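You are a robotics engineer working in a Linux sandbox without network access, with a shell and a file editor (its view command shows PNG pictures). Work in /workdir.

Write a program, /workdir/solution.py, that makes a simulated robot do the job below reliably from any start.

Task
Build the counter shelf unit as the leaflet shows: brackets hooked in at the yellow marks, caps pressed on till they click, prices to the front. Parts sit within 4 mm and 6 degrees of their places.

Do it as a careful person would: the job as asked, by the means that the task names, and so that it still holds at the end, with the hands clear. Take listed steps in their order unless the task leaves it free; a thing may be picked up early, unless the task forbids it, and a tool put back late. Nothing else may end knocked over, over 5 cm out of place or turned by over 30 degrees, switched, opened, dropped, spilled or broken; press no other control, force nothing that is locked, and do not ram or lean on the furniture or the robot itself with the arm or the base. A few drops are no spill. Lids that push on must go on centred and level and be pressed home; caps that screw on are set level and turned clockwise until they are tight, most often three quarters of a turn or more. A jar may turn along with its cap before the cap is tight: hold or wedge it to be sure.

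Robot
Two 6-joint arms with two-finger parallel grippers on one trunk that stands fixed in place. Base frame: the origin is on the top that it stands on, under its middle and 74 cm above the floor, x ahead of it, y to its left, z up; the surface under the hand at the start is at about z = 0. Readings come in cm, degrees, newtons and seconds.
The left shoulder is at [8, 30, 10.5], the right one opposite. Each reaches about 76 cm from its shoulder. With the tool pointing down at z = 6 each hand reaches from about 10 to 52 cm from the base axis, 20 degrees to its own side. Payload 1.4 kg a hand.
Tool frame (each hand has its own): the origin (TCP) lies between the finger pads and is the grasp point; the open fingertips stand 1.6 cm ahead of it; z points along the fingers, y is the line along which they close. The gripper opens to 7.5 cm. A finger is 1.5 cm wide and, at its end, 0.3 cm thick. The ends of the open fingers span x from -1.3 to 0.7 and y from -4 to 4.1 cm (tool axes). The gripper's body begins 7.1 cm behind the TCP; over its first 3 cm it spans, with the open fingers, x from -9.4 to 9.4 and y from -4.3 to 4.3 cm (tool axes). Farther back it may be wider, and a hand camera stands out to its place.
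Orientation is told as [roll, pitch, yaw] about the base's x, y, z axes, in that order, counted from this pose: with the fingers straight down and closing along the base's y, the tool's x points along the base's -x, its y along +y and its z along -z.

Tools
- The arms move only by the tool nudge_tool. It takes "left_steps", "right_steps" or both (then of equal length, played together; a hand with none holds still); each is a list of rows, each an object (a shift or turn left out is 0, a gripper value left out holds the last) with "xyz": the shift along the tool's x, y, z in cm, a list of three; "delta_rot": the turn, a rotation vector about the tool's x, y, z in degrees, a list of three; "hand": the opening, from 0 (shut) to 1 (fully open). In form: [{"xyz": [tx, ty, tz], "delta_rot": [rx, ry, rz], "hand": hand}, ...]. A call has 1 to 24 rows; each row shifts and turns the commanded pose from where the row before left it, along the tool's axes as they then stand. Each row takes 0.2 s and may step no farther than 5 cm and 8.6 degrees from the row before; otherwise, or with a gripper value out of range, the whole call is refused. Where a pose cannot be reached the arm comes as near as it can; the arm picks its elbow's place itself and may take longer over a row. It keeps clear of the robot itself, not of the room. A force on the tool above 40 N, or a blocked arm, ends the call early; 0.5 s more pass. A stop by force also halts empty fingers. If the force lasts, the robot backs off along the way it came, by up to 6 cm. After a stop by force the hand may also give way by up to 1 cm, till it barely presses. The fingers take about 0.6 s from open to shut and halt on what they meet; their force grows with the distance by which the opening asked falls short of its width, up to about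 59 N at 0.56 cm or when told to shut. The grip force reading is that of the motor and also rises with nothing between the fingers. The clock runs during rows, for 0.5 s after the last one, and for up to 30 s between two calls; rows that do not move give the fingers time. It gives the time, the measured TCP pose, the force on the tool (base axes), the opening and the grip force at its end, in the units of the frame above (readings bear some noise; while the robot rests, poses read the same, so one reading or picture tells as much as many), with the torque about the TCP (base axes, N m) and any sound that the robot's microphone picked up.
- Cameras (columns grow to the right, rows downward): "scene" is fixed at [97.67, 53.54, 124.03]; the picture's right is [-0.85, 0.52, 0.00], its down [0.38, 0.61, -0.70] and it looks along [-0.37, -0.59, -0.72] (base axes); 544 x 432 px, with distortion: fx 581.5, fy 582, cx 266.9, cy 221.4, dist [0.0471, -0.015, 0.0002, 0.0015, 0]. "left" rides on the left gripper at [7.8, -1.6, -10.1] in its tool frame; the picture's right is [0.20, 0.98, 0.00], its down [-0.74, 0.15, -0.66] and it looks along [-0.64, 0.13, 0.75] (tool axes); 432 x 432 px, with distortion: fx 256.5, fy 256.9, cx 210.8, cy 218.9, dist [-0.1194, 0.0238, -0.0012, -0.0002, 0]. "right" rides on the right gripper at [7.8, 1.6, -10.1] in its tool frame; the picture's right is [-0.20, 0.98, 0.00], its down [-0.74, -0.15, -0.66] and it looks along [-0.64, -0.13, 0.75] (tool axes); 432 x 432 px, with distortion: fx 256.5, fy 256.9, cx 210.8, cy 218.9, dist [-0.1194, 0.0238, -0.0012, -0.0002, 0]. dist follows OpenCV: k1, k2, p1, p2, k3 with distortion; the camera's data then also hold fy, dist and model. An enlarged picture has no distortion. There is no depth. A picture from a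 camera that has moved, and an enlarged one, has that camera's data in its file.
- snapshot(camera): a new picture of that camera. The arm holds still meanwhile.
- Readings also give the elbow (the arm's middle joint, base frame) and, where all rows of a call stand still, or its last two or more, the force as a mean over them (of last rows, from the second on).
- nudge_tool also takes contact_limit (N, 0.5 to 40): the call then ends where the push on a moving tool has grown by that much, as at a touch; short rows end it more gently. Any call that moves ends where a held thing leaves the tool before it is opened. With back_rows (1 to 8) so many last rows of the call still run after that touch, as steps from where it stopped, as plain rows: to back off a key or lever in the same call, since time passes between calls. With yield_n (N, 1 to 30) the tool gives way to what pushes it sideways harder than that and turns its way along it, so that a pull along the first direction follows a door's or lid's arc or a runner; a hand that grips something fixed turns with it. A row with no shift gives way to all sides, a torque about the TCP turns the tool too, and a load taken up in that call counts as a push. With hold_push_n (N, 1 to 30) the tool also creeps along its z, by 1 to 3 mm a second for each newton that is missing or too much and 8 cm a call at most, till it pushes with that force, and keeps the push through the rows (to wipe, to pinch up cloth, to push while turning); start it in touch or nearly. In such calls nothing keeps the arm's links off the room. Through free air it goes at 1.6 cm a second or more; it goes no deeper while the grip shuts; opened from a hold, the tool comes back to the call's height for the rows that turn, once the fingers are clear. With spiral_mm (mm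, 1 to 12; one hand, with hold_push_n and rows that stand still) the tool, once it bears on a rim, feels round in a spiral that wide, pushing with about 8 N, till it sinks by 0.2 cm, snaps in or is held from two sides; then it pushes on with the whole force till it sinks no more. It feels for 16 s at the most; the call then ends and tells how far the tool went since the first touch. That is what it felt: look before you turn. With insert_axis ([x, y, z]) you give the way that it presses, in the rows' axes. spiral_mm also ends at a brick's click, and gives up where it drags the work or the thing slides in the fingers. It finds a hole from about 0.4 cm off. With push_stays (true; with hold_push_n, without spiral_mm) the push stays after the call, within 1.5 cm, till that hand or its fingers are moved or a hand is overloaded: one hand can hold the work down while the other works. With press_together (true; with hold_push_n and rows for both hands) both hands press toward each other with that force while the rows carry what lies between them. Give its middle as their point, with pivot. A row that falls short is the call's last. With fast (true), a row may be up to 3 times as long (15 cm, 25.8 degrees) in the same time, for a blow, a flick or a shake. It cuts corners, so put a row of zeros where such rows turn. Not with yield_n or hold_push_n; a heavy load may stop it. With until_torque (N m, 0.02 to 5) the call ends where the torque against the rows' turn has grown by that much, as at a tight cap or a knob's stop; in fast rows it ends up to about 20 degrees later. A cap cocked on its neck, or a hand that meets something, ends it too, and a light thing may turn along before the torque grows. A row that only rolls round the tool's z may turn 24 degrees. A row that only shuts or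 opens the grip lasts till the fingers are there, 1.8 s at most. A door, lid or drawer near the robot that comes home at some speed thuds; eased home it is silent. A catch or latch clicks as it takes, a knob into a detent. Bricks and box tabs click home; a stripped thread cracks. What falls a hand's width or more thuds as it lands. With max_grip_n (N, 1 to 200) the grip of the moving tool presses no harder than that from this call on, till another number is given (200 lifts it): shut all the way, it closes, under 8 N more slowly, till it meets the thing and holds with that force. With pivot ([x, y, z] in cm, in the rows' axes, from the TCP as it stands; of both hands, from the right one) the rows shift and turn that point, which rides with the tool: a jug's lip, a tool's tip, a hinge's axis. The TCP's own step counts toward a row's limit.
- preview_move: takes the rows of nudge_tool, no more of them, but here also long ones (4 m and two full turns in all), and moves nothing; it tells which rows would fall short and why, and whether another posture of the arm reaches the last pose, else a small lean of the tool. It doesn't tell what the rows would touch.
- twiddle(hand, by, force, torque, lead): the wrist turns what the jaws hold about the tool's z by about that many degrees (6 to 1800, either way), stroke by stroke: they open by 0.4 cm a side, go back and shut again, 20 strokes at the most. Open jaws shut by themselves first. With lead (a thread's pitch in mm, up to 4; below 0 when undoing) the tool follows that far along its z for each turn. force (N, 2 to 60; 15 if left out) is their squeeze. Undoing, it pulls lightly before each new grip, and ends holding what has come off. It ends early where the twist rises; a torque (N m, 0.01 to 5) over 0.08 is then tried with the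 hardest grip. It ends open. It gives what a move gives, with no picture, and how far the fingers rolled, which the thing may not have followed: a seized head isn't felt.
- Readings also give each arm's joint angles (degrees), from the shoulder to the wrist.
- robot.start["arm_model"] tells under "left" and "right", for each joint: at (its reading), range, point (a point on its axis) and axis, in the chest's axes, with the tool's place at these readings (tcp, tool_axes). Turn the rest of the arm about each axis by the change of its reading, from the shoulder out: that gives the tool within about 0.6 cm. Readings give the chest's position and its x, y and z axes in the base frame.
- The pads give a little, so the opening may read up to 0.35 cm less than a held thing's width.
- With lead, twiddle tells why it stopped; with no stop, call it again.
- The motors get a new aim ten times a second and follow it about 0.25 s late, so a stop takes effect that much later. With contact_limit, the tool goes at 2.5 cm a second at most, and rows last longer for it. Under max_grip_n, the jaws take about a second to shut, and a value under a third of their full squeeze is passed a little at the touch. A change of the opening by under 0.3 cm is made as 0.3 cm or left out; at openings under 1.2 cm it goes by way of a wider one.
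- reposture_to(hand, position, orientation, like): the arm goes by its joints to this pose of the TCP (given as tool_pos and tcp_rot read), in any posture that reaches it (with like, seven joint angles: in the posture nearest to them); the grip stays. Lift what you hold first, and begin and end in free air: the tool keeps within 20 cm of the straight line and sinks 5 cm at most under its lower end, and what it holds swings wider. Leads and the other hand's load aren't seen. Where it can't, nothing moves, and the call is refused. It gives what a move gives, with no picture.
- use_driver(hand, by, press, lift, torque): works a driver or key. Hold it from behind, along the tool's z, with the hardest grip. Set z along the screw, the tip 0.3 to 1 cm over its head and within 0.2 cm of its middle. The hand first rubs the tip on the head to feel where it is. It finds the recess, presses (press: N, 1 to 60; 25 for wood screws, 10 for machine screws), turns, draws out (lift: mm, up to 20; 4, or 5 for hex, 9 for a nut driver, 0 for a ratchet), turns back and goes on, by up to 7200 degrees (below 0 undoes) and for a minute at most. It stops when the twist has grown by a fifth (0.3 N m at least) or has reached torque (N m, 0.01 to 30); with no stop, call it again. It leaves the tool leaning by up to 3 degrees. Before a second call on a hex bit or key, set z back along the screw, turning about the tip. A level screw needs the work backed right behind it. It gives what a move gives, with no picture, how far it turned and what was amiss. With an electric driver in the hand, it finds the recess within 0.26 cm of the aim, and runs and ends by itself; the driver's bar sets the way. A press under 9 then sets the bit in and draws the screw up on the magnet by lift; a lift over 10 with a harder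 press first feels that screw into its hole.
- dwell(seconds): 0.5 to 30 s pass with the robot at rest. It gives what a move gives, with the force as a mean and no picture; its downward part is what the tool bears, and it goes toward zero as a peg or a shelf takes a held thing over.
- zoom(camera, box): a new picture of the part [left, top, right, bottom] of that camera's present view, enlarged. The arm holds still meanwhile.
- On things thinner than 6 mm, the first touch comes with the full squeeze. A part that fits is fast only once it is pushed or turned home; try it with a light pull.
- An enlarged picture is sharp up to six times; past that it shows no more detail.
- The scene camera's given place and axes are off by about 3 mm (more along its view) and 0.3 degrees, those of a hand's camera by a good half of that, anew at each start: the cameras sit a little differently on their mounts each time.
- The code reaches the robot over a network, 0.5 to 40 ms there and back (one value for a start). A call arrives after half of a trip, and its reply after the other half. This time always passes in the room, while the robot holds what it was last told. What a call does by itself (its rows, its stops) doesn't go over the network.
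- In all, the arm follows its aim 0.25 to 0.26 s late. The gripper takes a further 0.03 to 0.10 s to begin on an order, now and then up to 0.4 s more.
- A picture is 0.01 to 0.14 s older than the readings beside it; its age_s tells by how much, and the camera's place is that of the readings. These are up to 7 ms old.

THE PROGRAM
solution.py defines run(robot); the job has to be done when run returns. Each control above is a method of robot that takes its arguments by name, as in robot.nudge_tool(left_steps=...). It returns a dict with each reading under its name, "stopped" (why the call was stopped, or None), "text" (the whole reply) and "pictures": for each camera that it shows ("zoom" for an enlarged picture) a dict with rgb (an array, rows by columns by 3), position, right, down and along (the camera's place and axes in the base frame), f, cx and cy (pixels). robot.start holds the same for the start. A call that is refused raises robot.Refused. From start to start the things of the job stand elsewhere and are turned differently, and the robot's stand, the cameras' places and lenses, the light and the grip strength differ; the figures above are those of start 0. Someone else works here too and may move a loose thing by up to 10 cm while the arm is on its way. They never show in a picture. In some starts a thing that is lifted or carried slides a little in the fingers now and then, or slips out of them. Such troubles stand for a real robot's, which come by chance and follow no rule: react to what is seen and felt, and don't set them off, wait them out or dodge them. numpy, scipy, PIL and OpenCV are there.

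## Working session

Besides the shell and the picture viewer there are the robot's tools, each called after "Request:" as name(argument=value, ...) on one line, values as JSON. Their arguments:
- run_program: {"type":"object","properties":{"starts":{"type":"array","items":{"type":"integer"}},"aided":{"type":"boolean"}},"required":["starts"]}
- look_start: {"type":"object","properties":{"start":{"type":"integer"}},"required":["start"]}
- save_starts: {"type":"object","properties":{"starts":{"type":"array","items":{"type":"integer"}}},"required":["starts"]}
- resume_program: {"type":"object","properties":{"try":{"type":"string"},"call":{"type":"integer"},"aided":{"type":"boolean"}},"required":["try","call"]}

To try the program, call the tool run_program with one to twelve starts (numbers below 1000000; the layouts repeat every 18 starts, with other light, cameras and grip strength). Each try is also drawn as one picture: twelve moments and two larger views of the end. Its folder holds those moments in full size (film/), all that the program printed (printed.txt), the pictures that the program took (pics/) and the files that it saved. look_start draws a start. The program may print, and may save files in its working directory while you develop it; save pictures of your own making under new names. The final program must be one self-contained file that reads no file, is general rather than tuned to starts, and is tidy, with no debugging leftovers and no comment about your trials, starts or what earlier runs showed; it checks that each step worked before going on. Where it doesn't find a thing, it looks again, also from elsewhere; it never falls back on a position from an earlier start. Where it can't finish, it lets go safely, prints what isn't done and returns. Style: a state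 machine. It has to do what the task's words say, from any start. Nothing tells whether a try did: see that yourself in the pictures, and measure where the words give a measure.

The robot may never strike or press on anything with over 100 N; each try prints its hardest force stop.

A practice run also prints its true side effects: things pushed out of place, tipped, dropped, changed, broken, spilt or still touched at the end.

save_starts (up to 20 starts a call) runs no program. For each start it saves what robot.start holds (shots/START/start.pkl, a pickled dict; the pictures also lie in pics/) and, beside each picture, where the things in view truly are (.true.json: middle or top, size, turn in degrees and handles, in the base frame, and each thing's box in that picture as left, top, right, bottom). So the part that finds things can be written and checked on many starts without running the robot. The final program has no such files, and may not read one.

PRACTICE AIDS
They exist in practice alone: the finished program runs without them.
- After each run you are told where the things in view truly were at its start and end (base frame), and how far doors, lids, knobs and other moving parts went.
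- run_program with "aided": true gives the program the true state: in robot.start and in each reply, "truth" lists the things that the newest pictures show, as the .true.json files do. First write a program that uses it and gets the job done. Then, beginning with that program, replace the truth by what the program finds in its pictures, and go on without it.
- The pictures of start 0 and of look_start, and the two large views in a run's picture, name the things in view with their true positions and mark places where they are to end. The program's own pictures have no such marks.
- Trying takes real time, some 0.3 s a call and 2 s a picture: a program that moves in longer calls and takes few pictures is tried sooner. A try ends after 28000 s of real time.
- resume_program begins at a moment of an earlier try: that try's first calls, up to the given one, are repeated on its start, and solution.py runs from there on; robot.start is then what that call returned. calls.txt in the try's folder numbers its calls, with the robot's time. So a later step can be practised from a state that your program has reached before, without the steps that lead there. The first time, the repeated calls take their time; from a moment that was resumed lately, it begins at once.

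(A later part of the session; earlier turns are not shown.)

View /workdir/tmp/a.png

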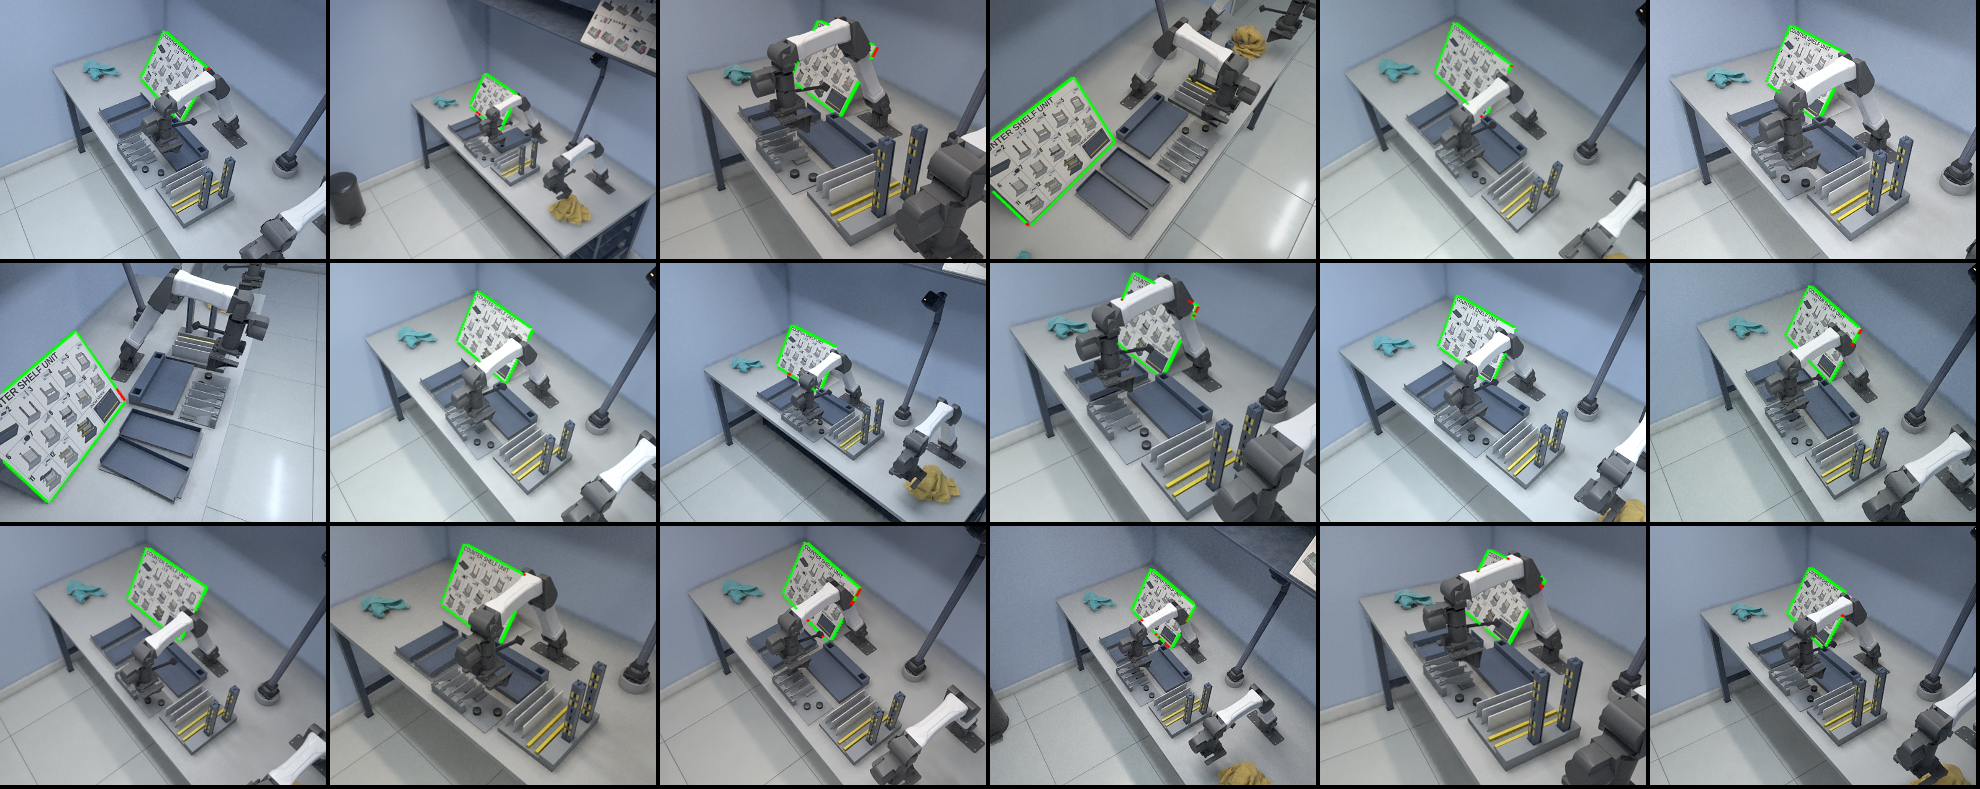

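```bash
cd /workdir && wc -l src/* dev/* && cat src/00_head* src/10_arm* src/20_shape*
```

```text
     81 src/00_head.py
    101 src/10_arm.py
     84 src/20_shape.py
     77 src/25_parts.py
    103 src/30_world.py
    128 src/40_vision.py
    111 src/50_plan.py
    152 src/60_motion.py
     76 src/70_grasp.py
     92 src/75_site.py
      1 dev/T2.npy
      0 dev/__pycache__
     46 dev/aid.py
     32 dev/armfit.py
     63 dev/ba.py
     43 dev/cad.py
      0 dev/dim.json
     48 dev/ex.py
     17 dev/f_22.8_-36.5.pkl
     31 dev/f_22.8_-41.5.pkl
     32 dev/f_27.8_-21.5.pkl
     45 dev/f_27.8_-26.5.pkl
     40 dev/f_27.8_-31.5.pkl
     31 dev/f_27.8_-36.5.pkl
    279 dev/f_32.8_-36.5.pkl
    131 dev/feas.py
     57 dev/kin.py
     17 dev/kin0.py
     32 dev/lib.py
     22 dev/lim.py
     30 dev/meas.py
     25 dev/o0
     28 dev/o1
     39 dev/s2.py
     51 dev/sites.py
     58 dev/study.py
     11 dev/t.py
     19 dev/track.py
     37 dev/vw.py
   2270 totalwc: dev/__pycache__: Is a directory
```

```bash
cd /workdir && cat src/25_parts* src/30_world*
```

```text
def mirrored(outline):
    return [(s * a, b) for s in (-1, 1) for a, b in outline]


def base_shape():
    y, z, socket = (-13.46, 13.46), (0, 5.06), (-7.68, -4.72)
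    ridge = [box((-8.48, socket[0]), y, z), box((socket[1], -4), y, z), box(socket, y, (0, 4.8))]
    ridge += [box(socket, span, z) for span in ((y[0], -12.59), (-9.41, 9.41), (12.59, y[1]))]
    plate = box((-4, 8.48), y, (0, 2.53))
    return Shape([plate] + ridge, blocks=[plate, box((-8.5, -4), y, z)])


def upright_shape():
    y, z = (-1.4, 1.4), (0, 26)
    spigot = np.r_[ring(0.445, 26), ring(0.445, 26.75), ring(0.3, 26.9)]
    marks = [(np.array([(1.3, s * a, h + b) for a, b in ((0.47, 0), (1.12, 0), (1.12, 1.88), (0.47, 1.88))]), np.eye(3)[0])
             for s in (-1, 1) for h in (6.56, 9.56, 18.56, 21.56)]
    return Shape([box((-0.56, 1.3), y, z), box((-1.3, -0.96), y, z), box((-0.96, -0.56), (-0.7, 0.7), z), spigot], marks,
                 [box((-1.3, 1.3), y, z), spigot])


def bracket_shape():
    y = (-0.15, 0.15)
    solids = [prism([(0, 0), (9, 0), (9, -1.54), (1.9, -5.2), (0, -5.2)], 1, y),
              box((9, 11.06), y, (-1.54, 0)), box((10.58, 11.06), y, (0, 0.6))]
    for z in (0, -3):
        head = [(-0.39, 0), (-0.88, 0), (-1.03, -0.15), (-1.03, -1.17), (-0.85, -1.36), (-0.53, -1.36), (-0.39, -1.05)]
        solids += [box((-0.39, 0), y, (z - 0.66, z)), prism(np.add(head, (0, z)), 1, y)]
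    return Shape(solids, blocks=[box((-1, 4), y, (-5.2, 0)), box((4, 7), y, (-3.8, 0)), box((7, 11), y, (-2, 0)), solids[2]])


def shelf_shape():
    plate = box((-5.1, 5.1), (-12.4, 12.4), (0, 0.24))
    lip = prism([(4.85, 0.24), (5.1, 0.24), (5.1, 2.3), (5.0, 2.45), (4.95, 2.45), (4.85, 2.3)], 1, (-12.15, 12.15))
    return Shape([plate, lip] + [box((-5.1, 5.1), (s * 12.15, s * 12.4), (0.24, 2.44)) for s in (-1, 1)])


def tray_shape():
    solids = [box((-1.6, 11.56), (-13.24, 13.75), (0, 0.49)), box((9.57, 11.37), (-13.04, 2.95), (0.49, 4.2)),
              box((-0.8, 3.2), (-13.04, 2.95), (0.49, 1.28))]
    cheeks = [box((9.57, 11.37), 1.16 - 4.2 * k + s * np.array((0.24, 0.6)), (4.2, 5)) for k in range(4) for s in (-1, 1)]
    return Shape(solids + cheeks, blocks=solids)


# Each part has its front towards x. The rack holds uprights, panels and rails, the tray brackets, the board shelves.
SHAPES = {
    'base': base_shape(),
    'upright': upright_shape(),
    'panel': Shape([prism(mirrored([(9.9, 0), (10.2, 0.3), (10.2, 6.7), (9.9, 7)]), 0, (-0.15, 0.15))]),
    'cap': Shape([np.r_[ring(1.47, 0), ring(1.47, 1.43)]]),
    'bracket': bracket_shape(),
    'shelf': shelf_shape(),
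    'rail': Shape([box((-0.46, 0.46), (-11.79, 11.79), (-2.6, 0))]),
    'rack': Shape([box((-12.5, 12.5), (-10.53, 5.66), (0, 2)), box((-12.5, 12.5), (5.66, 10.68), (0, 4))]),
    'tray': tray_shape(),
    'board': Shape([box((-13, 13), (-12.25, 12.25), (0, 0.55))]),
    'leaflet': Shape([prism([(0, 0), (-16, 26), (-16.5, 25.7), (-0.7, 0)], 1, (-21.5, 21.5))],
                     blocks=[box((-20, 0.5 - 2 * k), (-22, 22), (0, 3.3 * k + 3.3)) for k in range(8)]),
    'pole': Shape([box((-12, 2), (-2, 2), (0, 90)), box((-5, 5), (-5, 5), (0, 9))]),
    'mount': Shape([box((-3.8, 3.8), (-10, 10), (0, 0.5))]),
    'cloth': Shape([box((-15, 15), (0, 30), (0, 11))]),
    'wall': Shape([box((-5, 0), (-150, 150), (0, 100)), box((0, 32), (-150, 150), (58, 100))]),
}
HOMES = {'upright 1': ('rack', at(2, 8.28, 0.4)), 'upright 2': ('rack', at(-8, 8.28, 0.4)),
         **{f'panel {k + 1}': ('rack', at(0, -2.24 - 3.3 * k, 0.4) @ turn(2, 90)) for k in range(3)},
         **{f'rail {k + 1}': ('rack', at(0, 1.08 + 3.2 * k, 2.98) @ turn(2, 90)) for k in range(2)},
         **{f'bracket {k + 1}': ('tray', at(0, 1.16 - 4.2 * k, 5.8)) for k in range(4)}}


def kind_of(name):
    return name.split()[0]


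def shape_of(name):
    return SHAPES[kind_of(name)]


# ---------------------------------------------------------------- what is known of the world

def spread(tilt, yaw, across, up):
    return np.array([tilt, tilt, yaw, across, across, up], float)


def body_twists(T):
    """How a body moves for a unit of each of its own six steps: turn (radians) and shift about the origin."""
    turns = np.radians(T[:3, :3].T)
    return np.block([[turns, np.cross(T[:3, 3], turns)], [np.zeros((3, 3)), T[:3, :3].T]]).T


def joint_error_terms(q, hand):
    """What the joints' true angles owe to their zeros, to bending under weight and to backlash, 6 x 14."""
    torques = weight_torques(link_poses(q, hand))
    return np.c_[np.eye(6), np.diag(torques)[:, 1:5], np.diag(np.tanh(torques / 0.05))[:, 1:5]]


JOINT_ERROR = np.r_[np.zeros(6), 0.05, 0.04, 0.38, 0.45, [0.2] * 4]
JOINT_ERROR_SPREAD = np.r_[0.8, 0.6, 0.6, 1.6, 1.8, 2.6, 0.03, 0.04, 0.15, 0.25, [0.1] * 4]
PLAY = np.array([0.17, 0.15, 0.15, 0.25, 0.25, 0.3])


class World:
    """One Kalman filter over the things' poses, the cameras' mounts and the arms' joint errors."""

    def __init__(self):
        self.value, self.slot, self.parent = {}, {}, {}
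        self.cov = np.zeros((0, 0))
        self.joints, self.opening = {}, {}

    def put(self, name, value, sigma, parent=None):
        """Take up a value, forgetting what was known of it."""
        if name not in self.slot:
            self.slot[name] = slice(len(self.cov), len(self.cov) + len(sigma))
            self.cov = np.pad(self.cov, (0, len(sigma)))
        slot = self.slot[name]
        self.value[name], self.parent[name] = np.array(value, float), parent
        self.cov[slot], self.cov[:, slot] = 0, 0
        self.loosen(name, sigma)

    def loosen(self, name, sigma):
        self.cov[self.slot[name], self.slot[name]] += np.diag(np.square(sigma))

    def fade(self, name, keep, sigma):
        """Let a zero-mean unknown keep only that share of its value."""
        slot = self.slot[name]
        self.value[name] = self.value[name] * keep
        self.cov[slot] *= keep
        self.cov[:, slot] *= keep
        self.loosen(name, sigma * np.sqrt(1 - keep ** 2))

    def shift(self, step):
        for name, slot in self.slot.items():
            value = self.value[name]
            self.value[name] = value @ screw(step[slot]) if value.ndim == 2 else value + step[slot]

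    def things(self):
        return [name for name in self.value if kind_of(name) in SHAPES]

    def true_joints(self, hand, read):
        return read + joint_error_terms(read, hand) @ self.value[hand + ' error'] + self.value[hand + ' play']

    def frame(self, name):
        """The pose of a thing, tool or camera, and its twist for a unit of each unknown."""
        twists = np.zeros((6, len(self.cov)))
        if name is None:
            return np.eye(4), twists
        if name in SIDE:
            poses = link_poses(self.true_joints(name, self.joints[name]), name)
            twists[:, self.slot[name + ' play']] = joint_twists(poses)
            twists[:, self.slot[name + ' error']] = joint_twists(poses) @ joint_error_terms(self.joints[name], name)
            return poses[6], twists
        T, twists = self.frame(self.parent[name])
        T = T @ self.value[name]
        twists[:, self.slot[name]] = body_twists(T)
        return T, twists

    def pose(self, name):
        if name in SIDE:
            return tool_pose(self.true_joints(name, self.joints[name]), name)
        return np.eye(4) if name is None else self.pose(self.parent[name]) @ self.value[name]

    def arm(self, hand):
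        """Centres and radii of the balls that fill an arm."""
        return place_balls(arm_balls(hand, self.opening[hand]), link_poses(self.true_joints(hand, self.joints[hand]), hand))

    def hidden(self, eye, points):
        """Which points a thing or an arm hides from the eye."""
        hidden = np.zeros(len(points), bool)
        for name in self.things():
            back = inv(self.pose(name))
            hidden[~hidden] = shape_of(name).hides(carry(back, eye), carry(back, points[~hidden]))
        for hand in self.joints:
            centres, radii = self.arm(hand)
            apart = norm(centres - eye) > 6
            centres, radii, rays = centres[apart] - eye, radii[apart], points[~hidden] - eye
            along = unit(rays) @ centres.T
            hit = (norm(centres) ** 2 - along ** 2 < radii ** 2) & (along > 0) & (along < norm(rays)[:, None])
            hidden[~hidden] = hit.any(1)
        return hidden
```

```bash
cd /workdir && cat src/40_vision* src/50_plan*
```

```text
# ---------------------------------------------------------------- fitting shapes to pictures

class View:
    """A picture, with the lens that took it."""

    def __init__(self, camera, picture):
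        self.camera, self.rgb = camera, picture['rgb']
        self.image = cv2.GaussianBlur(self.rgb.astype(np.float32), (0, 0), 0.7)
        self.size = np.array(self.rgb.shape[1::-1])
        self.focal = np.array([picture['f'], picture.get('fy', picture['f'])])
        self.centre = np.array([picture['cx'], picture['cy']])
        self.dist = np.zeros(5) if picture.get('dist') is None else np.array(picture['dist'])
        smooth = cv2.blur(self.image, (1, 7))
        self.grain = max(np.median(norm(smooth[:, 2:] - smooth[:, :-2])) / 2, 0.15)

    def pixels(self, points):
        """Pixels of points in the camera's axes; far outside the picture for what lies out of sight."""
        flat = points[..., :2] / np.maximum(points[..., 2:], 1e-3)
        x, y = np.moveaxis(flat.clip(-3, 3), -1, 0)
        k1, k2, p1, p2, k3 = self.dist
        r = x * x + y * y
        scale = np.where(r < 1.6 * norm(self.size / 2 / self.focal) ** 2, 1 + r * (k1 + r * (k2 + r * k3)), 1)
        return np.stack([x * scale + 2 * p1 * x * y + p2 * (r + 2 * x * x),
                         y * scale + 2 * p2 * x * y + p1 * (r + 2 * y * y)], -1) * self.focal + self.centre

    def shows(self, pixels, rim=4):
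        return ((pixels > rim) & (pixels < self.size - 1 - rim)).all(-1)

    def colours(self, pixels):
        pixels = pixels.astype(np.float32)
        return cv2.remap(self.image, pixels[..., 0], pixels[..., 1], cv2.INTER_LINEAR, borderMode=cv2.BORDER_REPLICATE)

    def steps_across(self, pixels, normals, reach):
        """The clearest steps of colour along each normal: their offsets in pixels and their weights."""
        offsets = np.arange(-reach - 2, reach + 3)
        line = pixels[:, None] + offsets[:, None] * normals[:, None]
        along = (normals[:, ::-1] * (1, -1))[:, None]
        profile = np.mean([self.colours(line + t * along) for t in (-3, -1.5, 0, 1.5, 3)], axis=0)
        slope = norm(profile[:, 2:] - profile[:, :-2]) / 2
        before, here, after = slope[:, :-2], slope[:, 1:-1], slope[:, 2:]
        strength = np.maximum(here - 2.5 * self.grain, 0) * ((here > before) & (here >= after))
        weights = strength / (strength + 2 * self.grain + 0.01 * profile[:, 2:-2].mean(2))
        places = offsets[2:-2] + (0.5 * (after - before) / np.maximum(2 * here - before - after, 1e-6)).clip(-1, 1)
        best = np.argsort(-weights, axis=1)[:, :min(2 + reach // 5, 8)]
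        return np.take_along_axis(places, best, 1), np.take_along_axis(weights, best, 1)


class Outline:
    """The visible edge points of some things in a view, and how far each moves across its edge per unknown."""

    def __init__(self, world, view, names, spacing=6):
        camera, camera_twists = world.frame(view.camera)
        eye, back, rows, self.twists = camera[:3, 3], inv(camera), [], []
        for number, name in enumerate(names):
            shape, (T, twists) = shape_of(name), world.frame(name)
            k = np.flatnonzero(shape.facing(carry(inv(T), eye)))
            pixels = view.pixels(carry(back @ T, shape.points[k]))
            run = view.pixels(carry(back @ T, shape.points[k] + Shape.STEP * shape.tangents[k])) - pixels
            stride = 2 ** np.round(np.log2(spacing / (norm(run) + 1e-3))).clip(0, 8)
            long_enough = (shape.inset[k] * norm(run) / Shape.STEP > 2) | name.startswith('cap')
            keep = view.shows(pixels) & (shape.rank[k] % stride == 0) & long_enough
            k = k[keep]
            rows.append(np.c_[carry(T, shape.points[k]), carry(T, shape.points[k] + 0.02 * shape.outward[k]), pixels[keep],
                              unit(run[keep])[:, ::-1] * (1, -1), np.full(len(k), number), shape.edge[k]])
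            self.twists.append(twists - camera_twists)
        rows = np.concatenate(rows)
        rows = rows[~world.hidden(eye, rows[:, 3:6])]
        self.points, self.pixels, self.normals = rows[:, :3], rows[:, 6:8], rows[:, 8:10]
        self.owner, self.edge = rows[:, 10].astype(int), rows[:, 11].astype(int)
        self.pull = np.stack([((view.pixels(carry(back, self.points + 0.01 * e)) - self.pixels) * self.normals).sum(1) / 0.01
                              for e in np.eye(3)], 1)
        moments = np.c_[np.cross(self.points, self.pull), self.pull]
        self.slopes = np.concatenate([moments[self.owner == n] @ twists for n, twists in enumerate(self.twists)])
        _, which, counts = np.unique(self.owner * 10000 + self.edge, return_inverse=True, return_counts=True)
        self.blur = np.hypot(1.0, 0.025 * norm(self.pull))
        self.variance = 0.3 ** 2 + (0.2 ** 2 + (0.015 * norm(self.pull)) ** 2) * np.maximum(counts[which] / 2, 1)


def fit(world, views, names, starts=24, need=0.5):
    """Fit the things' edges to the views. The world takes the result if at least that share of the edges is met.

    Gives, for each thing, the number of its edge points in sight and the share of them that met an edge.
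    """
    before = dict(world.value)
    values, vectors = np.linalg.eigh(world.cov)
    root = vectors * np.sqrt(values.clip(0))
    state = np.zeros(len(root))
    for stage in range(3):
        outlines = [(view, Outline(world, view, names, 6 if stage else 10)) for view in views]
        outlines = [(view, o) for view, o in outlines if len(o.points)]
        if sum(len(o.points) for _, o in outlines) < 8:
            world.value = before
            return {name: (0, 0.0) for name in names}
        slopes, blur, variance, owner = (np.concatenate([getattr(o, key) for _, o in outlines])
                                         for key in ('slopes', 'blur', 'variance', 'owner'))
        slopes = slopes @ root
        values, basis = np.linalg.eigh(slopes.T @ (slopes / variance[:, None]))
        basis = basis[:, values >= min(0.01, values.max())]
        slopes = slopes @ basis
        doubt = np.percentile(norm(slopes), 80)
        reach = int(np.clip(3 * doubt + 3, 5, (90, 10, 5)[stage]))
        places, weights = map(np.concatenate, zip(*[view.steps_across(o.pixels, o.normals, reach) for view, o in outlines]))
        origin = basis.T @ state
        count = (starts, 4, 1)[stage]
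        steps = RNG.normal(size=(count, len(origin))) * (np.arange(count) > 3)[:, None]
        widths = reach / 3 * 0.5 ** (np.arange(count) % 4)
        for shrink in (1, 1, 0.7, 0.5, 0.35, 0.25, 0.15, 0.1, 0, 0, 0):
            width = np.maximum(widths[:, None] * shrink, blur)
            misses = places - (steps @ slopes.T)[..., None]
            nearness = weights * np.exp(-0.5 * (misses / width[..., None]) ** 2)
            match = nearness.max(2)
            aims = places[np.arange(len(places)), nearness.argmax(2)]
            trust = match / (match + 0.25) / (variance * width / blur)
            info = (slopes.T * trust[:, None]) @ slopes + np.eye(len(origin))
            steps = np.linalg.solve(info, ((trust * aims) @ slopes - origin)[..., None])[..., 0]
        best = np.argmax(match.mean(1) * min(len(places), 300) - 0.5 * ((steps + origin) ** 2).sum(1))
        state = state + basis @ steps[best]
        world.value = dict(before)
        world.shift(root @ state)
    met = match[best] > 0.15
    if met.mean() >= need:
        gain = root @ basis
        world.cov = world.cov - gain @ (np.eye(len(origin)) - np.linalg.inv(info[best])) @ gain.T
    else:
        world.value = before
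    return {name: (int((owner == n).sum()), met[owner == n].sum() / max((owner == n).sum(), 1)) for n, name in enumerate(names)}


# ---------------------------------------------------------------- keeping clear

def fill_with_balls(shape, T):
    """Balls that fill a shape in the pose T."""
    balls = []
    for low, high in shape.blocks:
        radius = (high - low).min() / 2
        rows = [np.linspace(a + radius, b - radius, int((b - a - 2 * radius) / 1.8 + 1.99)) for a, b in zip(low, high)]
        balls += [(*centre, radius) for centre in carry(T, box(*rows))]
    return np.array(balls)


class Space:
    """The room as one arm meets it, with what that hand carries. Alone, it leaves out the other arm."""

    def __init__(self, world, hand, opening=None, ignore=(), alone=False):
        self.hand = hand
        self.balls = arm_balls(hand, world.opening[hand] if opening is None else opening)
        self.balls[6][:, 3] -= (1 - norm(self.balls[6][:, :3]) / 10).clip(0, 0.8)  # the fingertips need less room
        names = [name for name in world.things() if name not in ignore]
        load = [fill_with_balls(shape_of(name), world.value[name]) for name in names if world.parent[name] == hand]
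        self.balls[6] = np.concatenate([self.balls[6]] + load)
        self.things = [(shape_of(name), world.pose(name)) for name in names if world.parent[name] != hand]
        self.other = None if alone else world.arm(OTHER[hand])

    def clearance(self, q, enough=2.5):
        """The least gap, up to enough, for each of the postures; three degrees to a joint's limit count as a cm."""
        q = np.atleast_2d(q)
        centres, radii = place_balls(self.balls, link_poses(q, self.hand))
        gaps = np.minimum(centres[..., 2] - radii, enough)
        lows, highs = np.moveaxis(centres, 2, 0) - radii - enough, np.moveaxis(centres, 2, 0) + radii + enough

        def close_to(points, margin=0):
            return np.nonzero(((lows < points.max(0)[:, None, None] + margin) & (highs > points.min(0)[:, None, None] - margin)).all(0))

        for shape, T in self.things:
            near = close_to(carry(T, shape.bounds))
            if len(near[0]):
                gaps[near] = np.minimum(gaps[near], shape.distance(carry(inv(T), centres[near])) - radii[near[1]])
        if self.other:
            near = close_to(self.other[0], 4)
            if len(near[0]):
                gaps[near] = np.minimum(gaps[near], (cdist(centres[near], self.other[0]) - self.other[1]).min(1) - radii[near[1]])
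        upper, gripper = len(self.balls[1]), len(self.balls[6])
        own = norm(centres[:, :upper:2, None] - centres[:, None, -gripper:]) - radii[:upper:2, None] - radii[-gripper:]
        return np.minimum.reduce([gaps.min(1), own.min((1, 2)) - 0.5, joint_margin(q) / 3])

    def room(self, ways, enough=2.5):
        """The least gap along each of the ways; a way is a row of tool poses."""
        q = posture(ways, self.hand)
        gaps = np.minimum(joint_margin(q).min(-1) / 3, enough)
        for k in range(q.shape[-2]):
            live = gaps > 0
            if live.any():
                gaps[live] = np.minimum(gaps[live], self.clearance(q[live][:, k], enough))
        return gaps

    def way_out(self, T, length=5.0):
        """The end of the clearest straight way back from the tool pose T."""
        back, side = -T[:3, 2], T[:3, 0]
        directions = unit(np.array([back, back + UP, UP] + [back + share * side for share in (-2, -1, -0.5, 0.5, 1, 2)]))
        shares = np.linspace(0.1, 1, 8)
        ways = np.array([[at(*d * length * share) @ T for share in shares] for d in directions])
        gaps = self.clearance(posture(ways, self.hand).reshape(-1, 6)).reshape(len(ways), -1)
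        return ways[np.argmax(gaps.min(1).round(1) + 0.3 * gaps[:, -1].round(1) + 0.1 * gaps.mean(1)), -1]

    def route(self, start, goal, wanted=2.5):
        """Postures from start to goal with straight, clear ways between them, or None."""
        ends = np.array([start, goal])
        at_ends = self.clearance(ends) - 0.15

        def advance(a, b):
            way = np.linspace(a, b, int(np.abs(b - a).max() / 2) + 2)
            need = np.minimum((at_ends + 0.04 * np.abs(way[:, None] - ends).max(2)).min(1), wanted)
            for k in range(0, len(way), 16):
                blocked = np.flatnonzero(self.clearance(way[k:k + 16], wanted) < need[k:k + 16])
                if len(blocked):
                    return way[max(k + blocked[0] - 2, 0)], False
            return b, True

        if advance(start, goal)[1]:
            return [start, goal]
        trees = [[(start, None)], [(goal, None)]]
        for attempt in range(1200):
            aim = (ends[attempt // 2 % 2] + RNG.normal(size=6) * RNG.choice([10, 25, 50])).clip(LOW + 6, HIGH - 6)
            for tree in trees[::1 if attempt % 2 else -1]:
                node = min(tree, key=lambda n: norm(n[0] - aim))
                aim, arrived = advance(node[0], aim)
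                if not arrived and norm(aim - node[0]) < 1:
                    break
                tree.append((aim, node))
            if arrived:
                break
        else:
            return None
        path = []
        for node in (trees[1][-1][1], trees[0][-1]):
            while node:
                path.append(node[0])
                node = node[1]
            path.reverse()
        for _ in range(60):
            if len(path) < 3:
                break
            i, j = sorted(RNG.choice(len(path) - 1, 2, replace=False))
            a, b = (path[k] + RNG.random() * (path[k + 1] - path[k]) for k in (i, j))
            if advance(a, b)[1]:
                path[i + 1:j + 1] = [a, b]
        return path
```

```bash
cd /workdir && cat src/60_motion* src/70_grasp* src/75_site*
```

```text
# ---------------------------------------------------------------- moving and looking

FRICTION = np.array([0.2, 0.1, 0.1, 0.2, 0.3, 0.28])  # degrees that a joint trails its order
LOAD_FRICTION = np.array([0, 0.07, 0.075, 0.27, 0.1, 0])  # and more for each N m that it bears
COMPLIANCE = np.degrees(0.01 / np.array([80, 80, 80, 12, 12, 12]))  # degrees per N cm
SHAKE = np.array([1, 1, -1, 1, -1, 1])


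class Trouble(Exception):
    """A step did not go as it should."""


def read_joints(reply, hand):
    """The joint readings, sharpened by the finer reading of the tool's pose."""
    j, s = reply[hand + '_joint angles'], -SIDE[hand]
    q = np.array([s * j[0], j[1], j[3], j[4], s * (j[5] - 90), s * j[6]])
    roll, pitch, yaw = reply[hand + '_tcp_rot']
    fine = posture(at(*reply[hand + '_tool_pos']) @ turn(2, yaw) @ turn(1, pitch) @ turn(0, roll) @ DOWN, hand)
    return fine if np.abs(fine - q).max() < 1.5 else q


def row_lengths(postures, hand):
    """The steps between postures, as shares of what one row may do."""
    steps = np.diff(tool_pose(postures, hand), axis=0)
    turns = np.degrees(norm(steps[:, :3, :3].reshape(-1, 9)) / np.sqrt(2))
    return np.maximum.reduce([norm(steps[:, :3, 3]) / 4, turns / 8.4, np.abs(np.diff(postures, axis=0)).max(1) / 10])


def force_at(point, force):
    return np.r_[np.cross(point, force), force]


class Rig:
    """The robot's controls, in terms of joint angles, and the world's record of where the arms are."""

    def __init__(self, robot):
        self.robot, self.world, self.order = robot, World(), {}
        self.sag, self.push = dict.fromkeys(SIDE, np.zeros(6)), dict.fromkeys(SIDE, np.zeros(6))
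        scene = robot.start['pictures']['scene']
        self.world.put('scene camera', axes_pose(*(scene[k] for k in ('position', 'right', 'down', 'along'))),
                       spread(0.3, 0.3, 0.3, 0.6))
        self.lens = {camera: View(camera + ' camera', picture) for camera, picture in robot.start['pictures'].items()}
        for hand in SIDE:
            self.world.put(hand + ' error', JOINT_ERROR, JOINT_ERROR_SPREAD)
            self.world.put(hand + ' play', np.zeros(6), PLAY)
            self.world.put(hand + ' camera', HAND_CAMERA[hand], spread(0.2, 0.2, 0.15, 0.25), hand)
            self.world.joints[hand] = self.order[hand] = read_joints(robot.start, hand)
        self.take(robot.start)

    def take(self, reply):
        self.reply = reply
        for hand in SIDE:
            q = read_joints(reply, hand)
            self.world.fade(hand + ' play', np.exp(-np.abs(q - self.world.joints[hand]).max() / 25), PLAY)
            self.world.joints[hand], self.world.opening[hand] = q, reply[hand + '_opening']
        return reply

    def true_joints(self, hand):
        return self.world.true_joints(hand, self.world.joints[hand])

    def anchor(self, hand, q):
        """Order a posture close by outright, so that the rows after it count from a known pose."""
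        T, s = tool_pose(q, hand), -SIDE[hand]
        angles = Rotation.from_matrix((T @ DOWN)[:3, :3]).as_euler('xyz', degrees=True)
        like = np.array([s * q[0], q[1], 0, q[2], q[3], s * q[4] + 90, s * q[5]])
        self.take(self.robot.reposture_to(hand=hand, position=T[:3, 3].tolist(), orientation=angles.tolist(), like=like.tolist()))
        self.order[hand] = q

    def send(self, hand, rows):
        self.take(self.robot.nudge_tool(**{hand + '_steps': rows}))
        if self.reply['stopped']:
            self.order[hand] = self.world.joints[hand]
            raise Trouble(f'the {hand} arm {self.reply["stopped"]}')

    def play(self, hand, postures):
        """Order the postures, one row for each unless the step is too long for a row."""
        postures = np.vstack([self.order[hand], np.clip(postures, LOW + 0.3, HIGH - 0.3)])
        counts = row_lengths(postures, hand).astype(int) + 1
        postures = np.concatenate([np.linspace(a, b, n + 1)[1:] for a, b, n in zip(postures, postures[1:], counts)])
        for batch in np.array_split(postures, -(-len(postures) // 24)):
            poses = tool_pose(np.vstack([self.order[hand], batch]), hand)
            steps = [unscrew(inv(a) @ b).tolist() for a, b in zip(poses, poses[1:])]
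            self.order[hand] = batch[-1]
            self.send(hand, [{'delta_rot': step[:3], 'xyz': step[3:]} for step in steps])

    def drive(self, hand, path, pace=0.9, space=None, push=None, shake=0.0):
        """Take the arm through true postures, ordering each joint ahead by its sag and its friction.

        It slows down where the space is tight. A push (torque about the origin, force) is built up on the way.
        """
        path = [self.true_joints(hand), *path]
        fine = np.concatenate([np.linspace(a, b, int(np.abs(b - a).max()) + 2) for a, b in zip(path, path[1:])])
        if space:
            pace = pace * (space.clearance(fine[1:], 4) / 4).clip(0.2)
        count = np.r_[0, np.cumsum(row_lengths(fine, hand) / pace + 1e-9)]
        times = np.linspace(0, count[-1], int(count[-1]) + 2)[1:]
        rows = np.stack([np.interp(times, count, column) for column in fine.T], 1)
        last, orders, before = self.world.joints[hand], [], self.push[hand]
        self.push[hand] = np.zeros(6) if push is None else push
        for k, q in enumerate(rows):
            poses = link_poses(q, hand)
            aim = 2 * q - self.world.true_joints(hand, q)
            aim += q - self.world.true_joints(hand, aim)
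            friction = FRICTION + LOAD_FRICTION * np.abs(weight_torques(poses))
            wrench = before + (self.push[hand] - before) * min((k + 1) / min(len(rows), 4), 1)
            rest = aim + self.sag[hand] + COMPLIANCE * np.degrees(wrench @ joint_twists(poses))
            orders.append(rest + friction * (np.tanh((aim - last) / 0.04) + shake * SHAKE * (-1) ** k))
            last = aim
        self.play(hand, orders + [orders[-1], rest])
        return last - self.world.joints[hand]

    def glide(self, hand, T, pace=0.25, pivot=np.eye(4), **options):
        """Move the tool to T so that the pivot, a pose in the tool's axes, goes straight."""
        start = self.world.pose(hand) @ pivot
        path = posture(np.array([between(start, T @ pivot, share) for share in np.linspace(0, 1, 11)[1:]]) @ inv(pivot), hand)
        if joint_margin(path).min() < -4:
            raise Trouble(f'the {hand} arm cannot reach')
        return self.drive(hand, path, pace, **options)

    def settle(self, hand, T, points=((0, 0, 0),), within=0.1):
        """In free air, bring the tool to T, till these points of it are that close to their places."""
        for gain in (0.7, 0.5, 0.4, 0.4, 0.3, 0.3):
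            if norm(carry(T, points) - carry(self.world.pose(hand), points)).max() < within:
                break
            self.sag[hand] = self.sag[hand] + gain * self.glide(hand, T).clip(-1, 1)

    def travel(self, hand, q):
        """Go to the posture q round whatever is in the way."""
        space = Space(self.world, hand)
        path = space.route(self.true_joints(hand), q) or space.route(self.true_joints(hand), q, 1.0)
        if not path:
            raise Trouble(f'the {hand} arm has no clear way')
        self.sag[hand] = (self.sag[hand] + 0.7 * self.drive(hand, path[1:], space=space)).clip(-4, 4)

    def grip(self, hand, opening):
        if abs(opening - self.world.opening[hand]) > 0.25:
            self.send(hand, [{'hand': float(min(opening / 7.5, 1))}] * 3)

    def snapshot(self, camera):
        return View(camera + ' camera', self.robot.snapshot(camera=camera)['pictures'][camera])

    def zoom(self, camera, points, rim=10):
        """An enlarged view of the points."""
        lens = self.lens[camera]
        pixels = lens.pixels(carry(inv(self.world.pose(camera + ' camera')), points)).clip(0, lens.size)
        low, high = pixels.min(0) - rim, pixels.max(0) + rim
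        half = lens.size / 2 * np.clip(((high - low) / lens.size).max(), 1 / 6, 0.99)
        middle = np.clip((low + high) / 2, half, lens.size - 1 - half)
        corners = [int(v) for v in np.r_[middle - half, middle + half]]
        return View(camera + ' camera', self.robot.zoom(camera=camera, box=corners)['pictures']['zoom'])


# ---------------------------------------------------------------- where the parts go and how to hold them

def hook_way(z):
    return [(3.0, 0, z + 0.9), (1.3, 0, z + 0.9), (1.3, 0, z)]


# In the leaflet's order: what bears each part, and its way in the bearers' axes from free air to its seat.
UPRIGHTS = ('upright 1', 'upright 2')
STEPS = {
    **{f'upright {k + 1}': (('base',), [(-6.2, y, 5.7), (-6.2, y, 0)]) for k, y in enumerate((-11, 11))},
    **{f'panel {k + 1}': (UPRIGHTS, [(-0.76, 0, z) for z in (26.6, 21, 13 + 3.5 * k, 5.08 + 7 * k)]) for k in range(3)},
    **{f'cap {k + 1}': ((UPRIGHTS[k],), [(0, 0, 27.5), (0, 0, 26)]) for k in range(2)},
}
for tier, height in ((1, 10.26), (2, 22.26)):
    STEPS.update({f'bracket {2 * tier - 1 + k}': ((UPRIGHTS[k],), hook_way(height)) for k in range(2)})
    STEPS[f'shelf {tier}'] = (f'bracket {2 * tier - 1}', f'bracket {2 * tier}'), [(5.6, 0, 1.6), (5.3, 0, 0)]
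    STEPS[f'rail {tier}'] = (f'shelf {tier}',), [(4.98, 0, 5.6), (4.98, 0, 2.7)]

LIFT = {'upright': 5, 'panel': 7.5, 'cap': 3, 'bracket': 4, 'shelf': 4, 'rail': 4}
SYMMETRY = {'panel': (0, 180), 'cap': range(0, 360, 15)}


def way_of(world, name):
    """The poses that a part goes through to its seat, as its bearers now stand."""
    bearers, offsets = STEPS[name]
    poses = [world.pose(bearer) for bearer in bearers]
    if len(poses) == 1:
        return np.array([poses[0] @ at(*offset) for offset in offsets])
    ends = zip(carry(poses[0], offsets), carry(poses[1], offsets))
    return np.array([axes_pose((a + b) / 2, np.cross(unit(b - a), UP), unit(b - a), UP) for a, b in ends])


class Grasps:
    """Tool poses in a part's axes: the pads at each of the points, the fingers turned about z and then tilted."""
    PAD = at(0.1, 0, 0.9)

    def __init__(self, kind, opening, points, yaws, tilts, best):
        rows = np.array([(*point, yaw, tilt) for point in points for yaw in yaws for tilt in tilts], float)
        poses = turn(2, rows[:, 3]) @ turn(1, -rows[:, 4]) @ DOWN
        poses[:, :3, 3] = rows[:, :3]
        poses = poses @ inv(self.PAD)
        body = np.r_[arm_balls('right', opening)[6][:-2 * len(FINGER)], beads((-4.4, 0, -10), (-4.4, 0, -17), 3.1, 4)]
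        clear = (SHAPES[kind].distance(place_balls({0: body}, [poses])[0]) - body[:, 3]).min(1) > 0.5
        self.poses, self.rows, self.opening = poses[clear], rows[clear], opening
        self.flaw = 0.004 * norm(self.rows[:, :3] - best) ** 2 + 0.001 * np.abs(self.rows[:, 4])
        self.turns = turn(2, np.array(SYMMETRY.get(kind, [0])))

    def room(self, space, way, poses=None):
        """For each grasp, the room that the arm has along a way of the part, and the part's best turn about its own axis."""
        poses = self.poses if poses is None else poses
        gaps = space.room(np.array(way) @ self.turns[:, None] @ poses[:, None, None])
        return gaps.max(1), self.turns[gaps.argmax(1)]


GRASPS = {kind: Grasps(kind, *family) for kind, family in {
    'base': (7.0, [(-6.24, y, 3.7) for y in range(-12, 13, 2)], (90, 270), range(-30, 31, 10), (-6.24, 0, 3.7)),
    'upright': (5.0, [(0, 0, z) for z in (10, 14, 18, 22)], (0, 90, 180, 270), range(-110, 111, 10), (0, 0, 12)),
    'panel': (1.5, [(0, y, 5.7) for y in range(-8, 9)], (270,), range(-60, 71, 5), (0, 0, 5.7)),
    'cap': (4.6, [(0, 0, 1.0)], (0,), range(-45, 61, 5), (0, 0, 1)),
    'bracket': (1.5, [(x, 0, -0.8) for x in (2.5, 4, 6, 8, 9.8)] + [(2.5, 0, -2.5), (4, 0, -2.5), (6, 0, -2), (2, 0, -4.2)],
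                (0, 180), range(-180, 180, 10), (4, 0, -2)),
    'shelf': (1.8, [(4.98, y, 1.4) for y in range(-8, 9, 2)], (90, 270), range(-50, 66, 5), (4.98, 0, 1.4)),
    'rail': (2.2, [(0, y, -0.2) for y in range(-8, 9, 2)], (90, 270), range(-50, 66, 5), (0, 0, 0)),
}.items()}


def room_to_fit(world, hand, name, poses=None):
    grasps = GRASPS[kind_of(name)]
    return grasps.room(Space(world, hand, grasps.opening, [name], alone=True), way_of(world, name), poses)


def room_to_pick(world, hand, name, poses=None):
    grasps, T = GRASPS[kind_of(name)], world.pose(name)
    return grasps.room(Space(world, hand, grasps.opening, [name], alone=True), [T, at(z=LIFT[kind_of(name)]) @ T], poses)


# ---------------------------------------------------------------- where to build

ASIDE = {'tray': (1, 0), 'board': (0, -1), 'rack': (0, 1)}  # the way that each neighbour of the base gives, in its own axes
LASTING_SHIFT, PASSING_SHIFT = 4.0, 7.0


def ground_gap(poses, world, name):
    """The gap on the table between the base, in each of these poses, and another thing."""
    base, shape, T = SHAPES['base'], shape_of(name), world.pose(name)
    own, other = poses[..., :2, :2], np.broadcast_to(flat(T)[:2, :2], poses[..., :2, :2].shape)
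    axes = np.swapaxes(np.concatenate([own, other], -1), -1, -2)
    apart = np.abs(axes @ (poses[..., :2, 3] - carry(T, shape.middle)[:2])[..., None])[..., 0]
    return (apart - np.abs(axes @ own) @ base.high[:2] - np.abs(axes @ other) @ (shape.high - shape.middle)[:2]).max(-1)


def shifts_needed(world, poses):
    """How far each neighbour must give for the base to stand in each of these poses; endless where it cannot stand."""
    world, shifts = copy.deepcopy(world), []
    for name, way in ASIDE.items():
        needed, home = np.full(poses.shape[:-2], np.inf), world.value[name]
        riders = [name] + [other for other in world.things() if world.parent[other] == name and kind_of(other) == 'shelf']
        for shift in np.arange(0, PASSING_SHIFT + 0.1, 0.25):
            world.value[name], blocked = home @ at(*np.multiply(way, shift)), np.isinf(needed)
            needed[blocked] = np.where(np.min([ground_gap(poses[blocked], world, rider) for rider in riders], 0) > 0.2, shift, np.inf)
        shifts.append(needed)
    fixed = np.min([ground_gap(poses, world, name) for name in world.things() if kind_of(name) in ('mount', 'leaflet', 'pole')], 0)
    return np.where(fixed[..., None] > 0.7, np.stack(shifts, -1), np.inf)


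def strain_at(world, site, shifts, worst):
    """How cramped the arms are, over all the steps, with the base at this site. Gives up beyond the worst."""
    world, strain = copy.deepcopy(world), 0.03 * shifts.sum() + 0.05 * shifts[2]
    world.value['base'] = site
    for (name, way), shift in zip(ASIDE.items(), shifts):
        world.value[name] = world.value[name] @ at(*np.multiply(way, shift))
    for name in STEPS:
        grasps, room = GRASPS[kind_of(name)], room_to_fit(world, 'right', name)[0]
        if kind_of(name) in ('upright', 'bracket'):
            room = room if room.max() > 1.5 else np.r_[room, room_to_fit(world, 'left', name)[0]]
        elif room.max() > 0:
            room = np.minimum(room[room > 0], room_to_pick(world, 'right', name, grasps.poses[room > 0])[0])
        strain += np.exp(-2 * max(room.max(), -1)) + 5 * (room.max() < 0.2)
        if strain > worst:
            break
        world.value[name], world.parent[name] = way_of(world, name)[-1], None
    return strain


def choose_site(world):
    """A place for the base from which the arms reach every step: side-on to the right arm and facing the left one."""
    best, least = None, np.inf
    for facing, bearing in itertools.product((119, 100, 110, 90, 80), range(-57, 40, 4)):
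        sites = np.array([flat(mount('right')) @ turn(2, bearing) @ at(r) @ turn(2, facing) for r in np.arange(27, 19, -0.25)])
        shifts = shifts_needed(world, sites)
        for k in np.flatnonzero(shifts.max(1) <= LASTING_SHIFT)[:1]:
            strain = strain_at(world, sites[k], shifts[k], least)
            if strain < least:
                best, least = sites[k], strain
    if best is None:
        raise Trouble('there is no room to turn the base')
    return best


def turning_way(world, site):
    """Poses by which the base turns into the site, and the least that its neighbours must give for that."""
    start = world.pose('base')
    angle = (yaw_of(site) - yaw_of(start) + 100) % 360 - 100
    yaws = yaw_of(start) + np.linspace(0, angle, int(abs(angle) / 3) + 2)
    grid = np.moveaxis(np.mgrid[-14:14.1:0.5, -14:14.1:0.5], 0, -1)
    poses = np.broadcast_to(turn(2, yaws)[:, None, None], (len(yaws), *grid.shape[:2], 4, 4)).copy()
    poses[..., :2, 3] = grid + site[:2, 3]
    needed, middle = shifts_needed(world, poses), len(grid) // 2
    steps = list(itertools.product(range(-2, 3), repeat=2))
    choices = box(np.arange(0, PASSING_SHIFT + 0.1), *[np.arange(0, LASTING_SHIFT + 0.1)] * 2)
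    choices = np.unique(np.maximum(choices, needed[-1, middle, middle].clip(0, LASTING_SHIFT)), axis=0)
    for shifts in sorted(choices, key=lambda s: s @ (1, 1, 2) + 2 * max(s[0] - LASTING_SHIFT, 0)):
        free = (needed <= shifts).all(-1)
        if not free.any((1, 2)).all():
            continue
        tolls = [np.where(layer, 3 / (cv2.distanceTransform(layer.astype(np.uint8), cv2.DIST_L2, 3) + 0.1), np.inf) for layer in free]
        costs = [tolls[0] + 0.1 * norm(poses[0, ..., :2, 3] - start[:2, 3])]
        for toll in tolls[1:]:
            costs.append(toll + np.min([np.roll(costs[-1], step, (0, 1)) + 0.1 * np.dot(step, step) for step in steps], 0))
        if np.isfinite(costs[-1][middle, middle]):
            cells = [np.array([middle, middle])]
            for cost in costs[-2::-1]:
                step = min(steps, key=lambda s: cost[tuple((cells[0] - s) % len(grid))] + 0.1 * np.dot(s, s))
                cells.insert(0, (cells[0] - step) % len(grid))
            return [poses[k, i, j] for k, (i, j) in enumerate(cells)], shifts
    raise Trouble('there is no room to turn the base')
```

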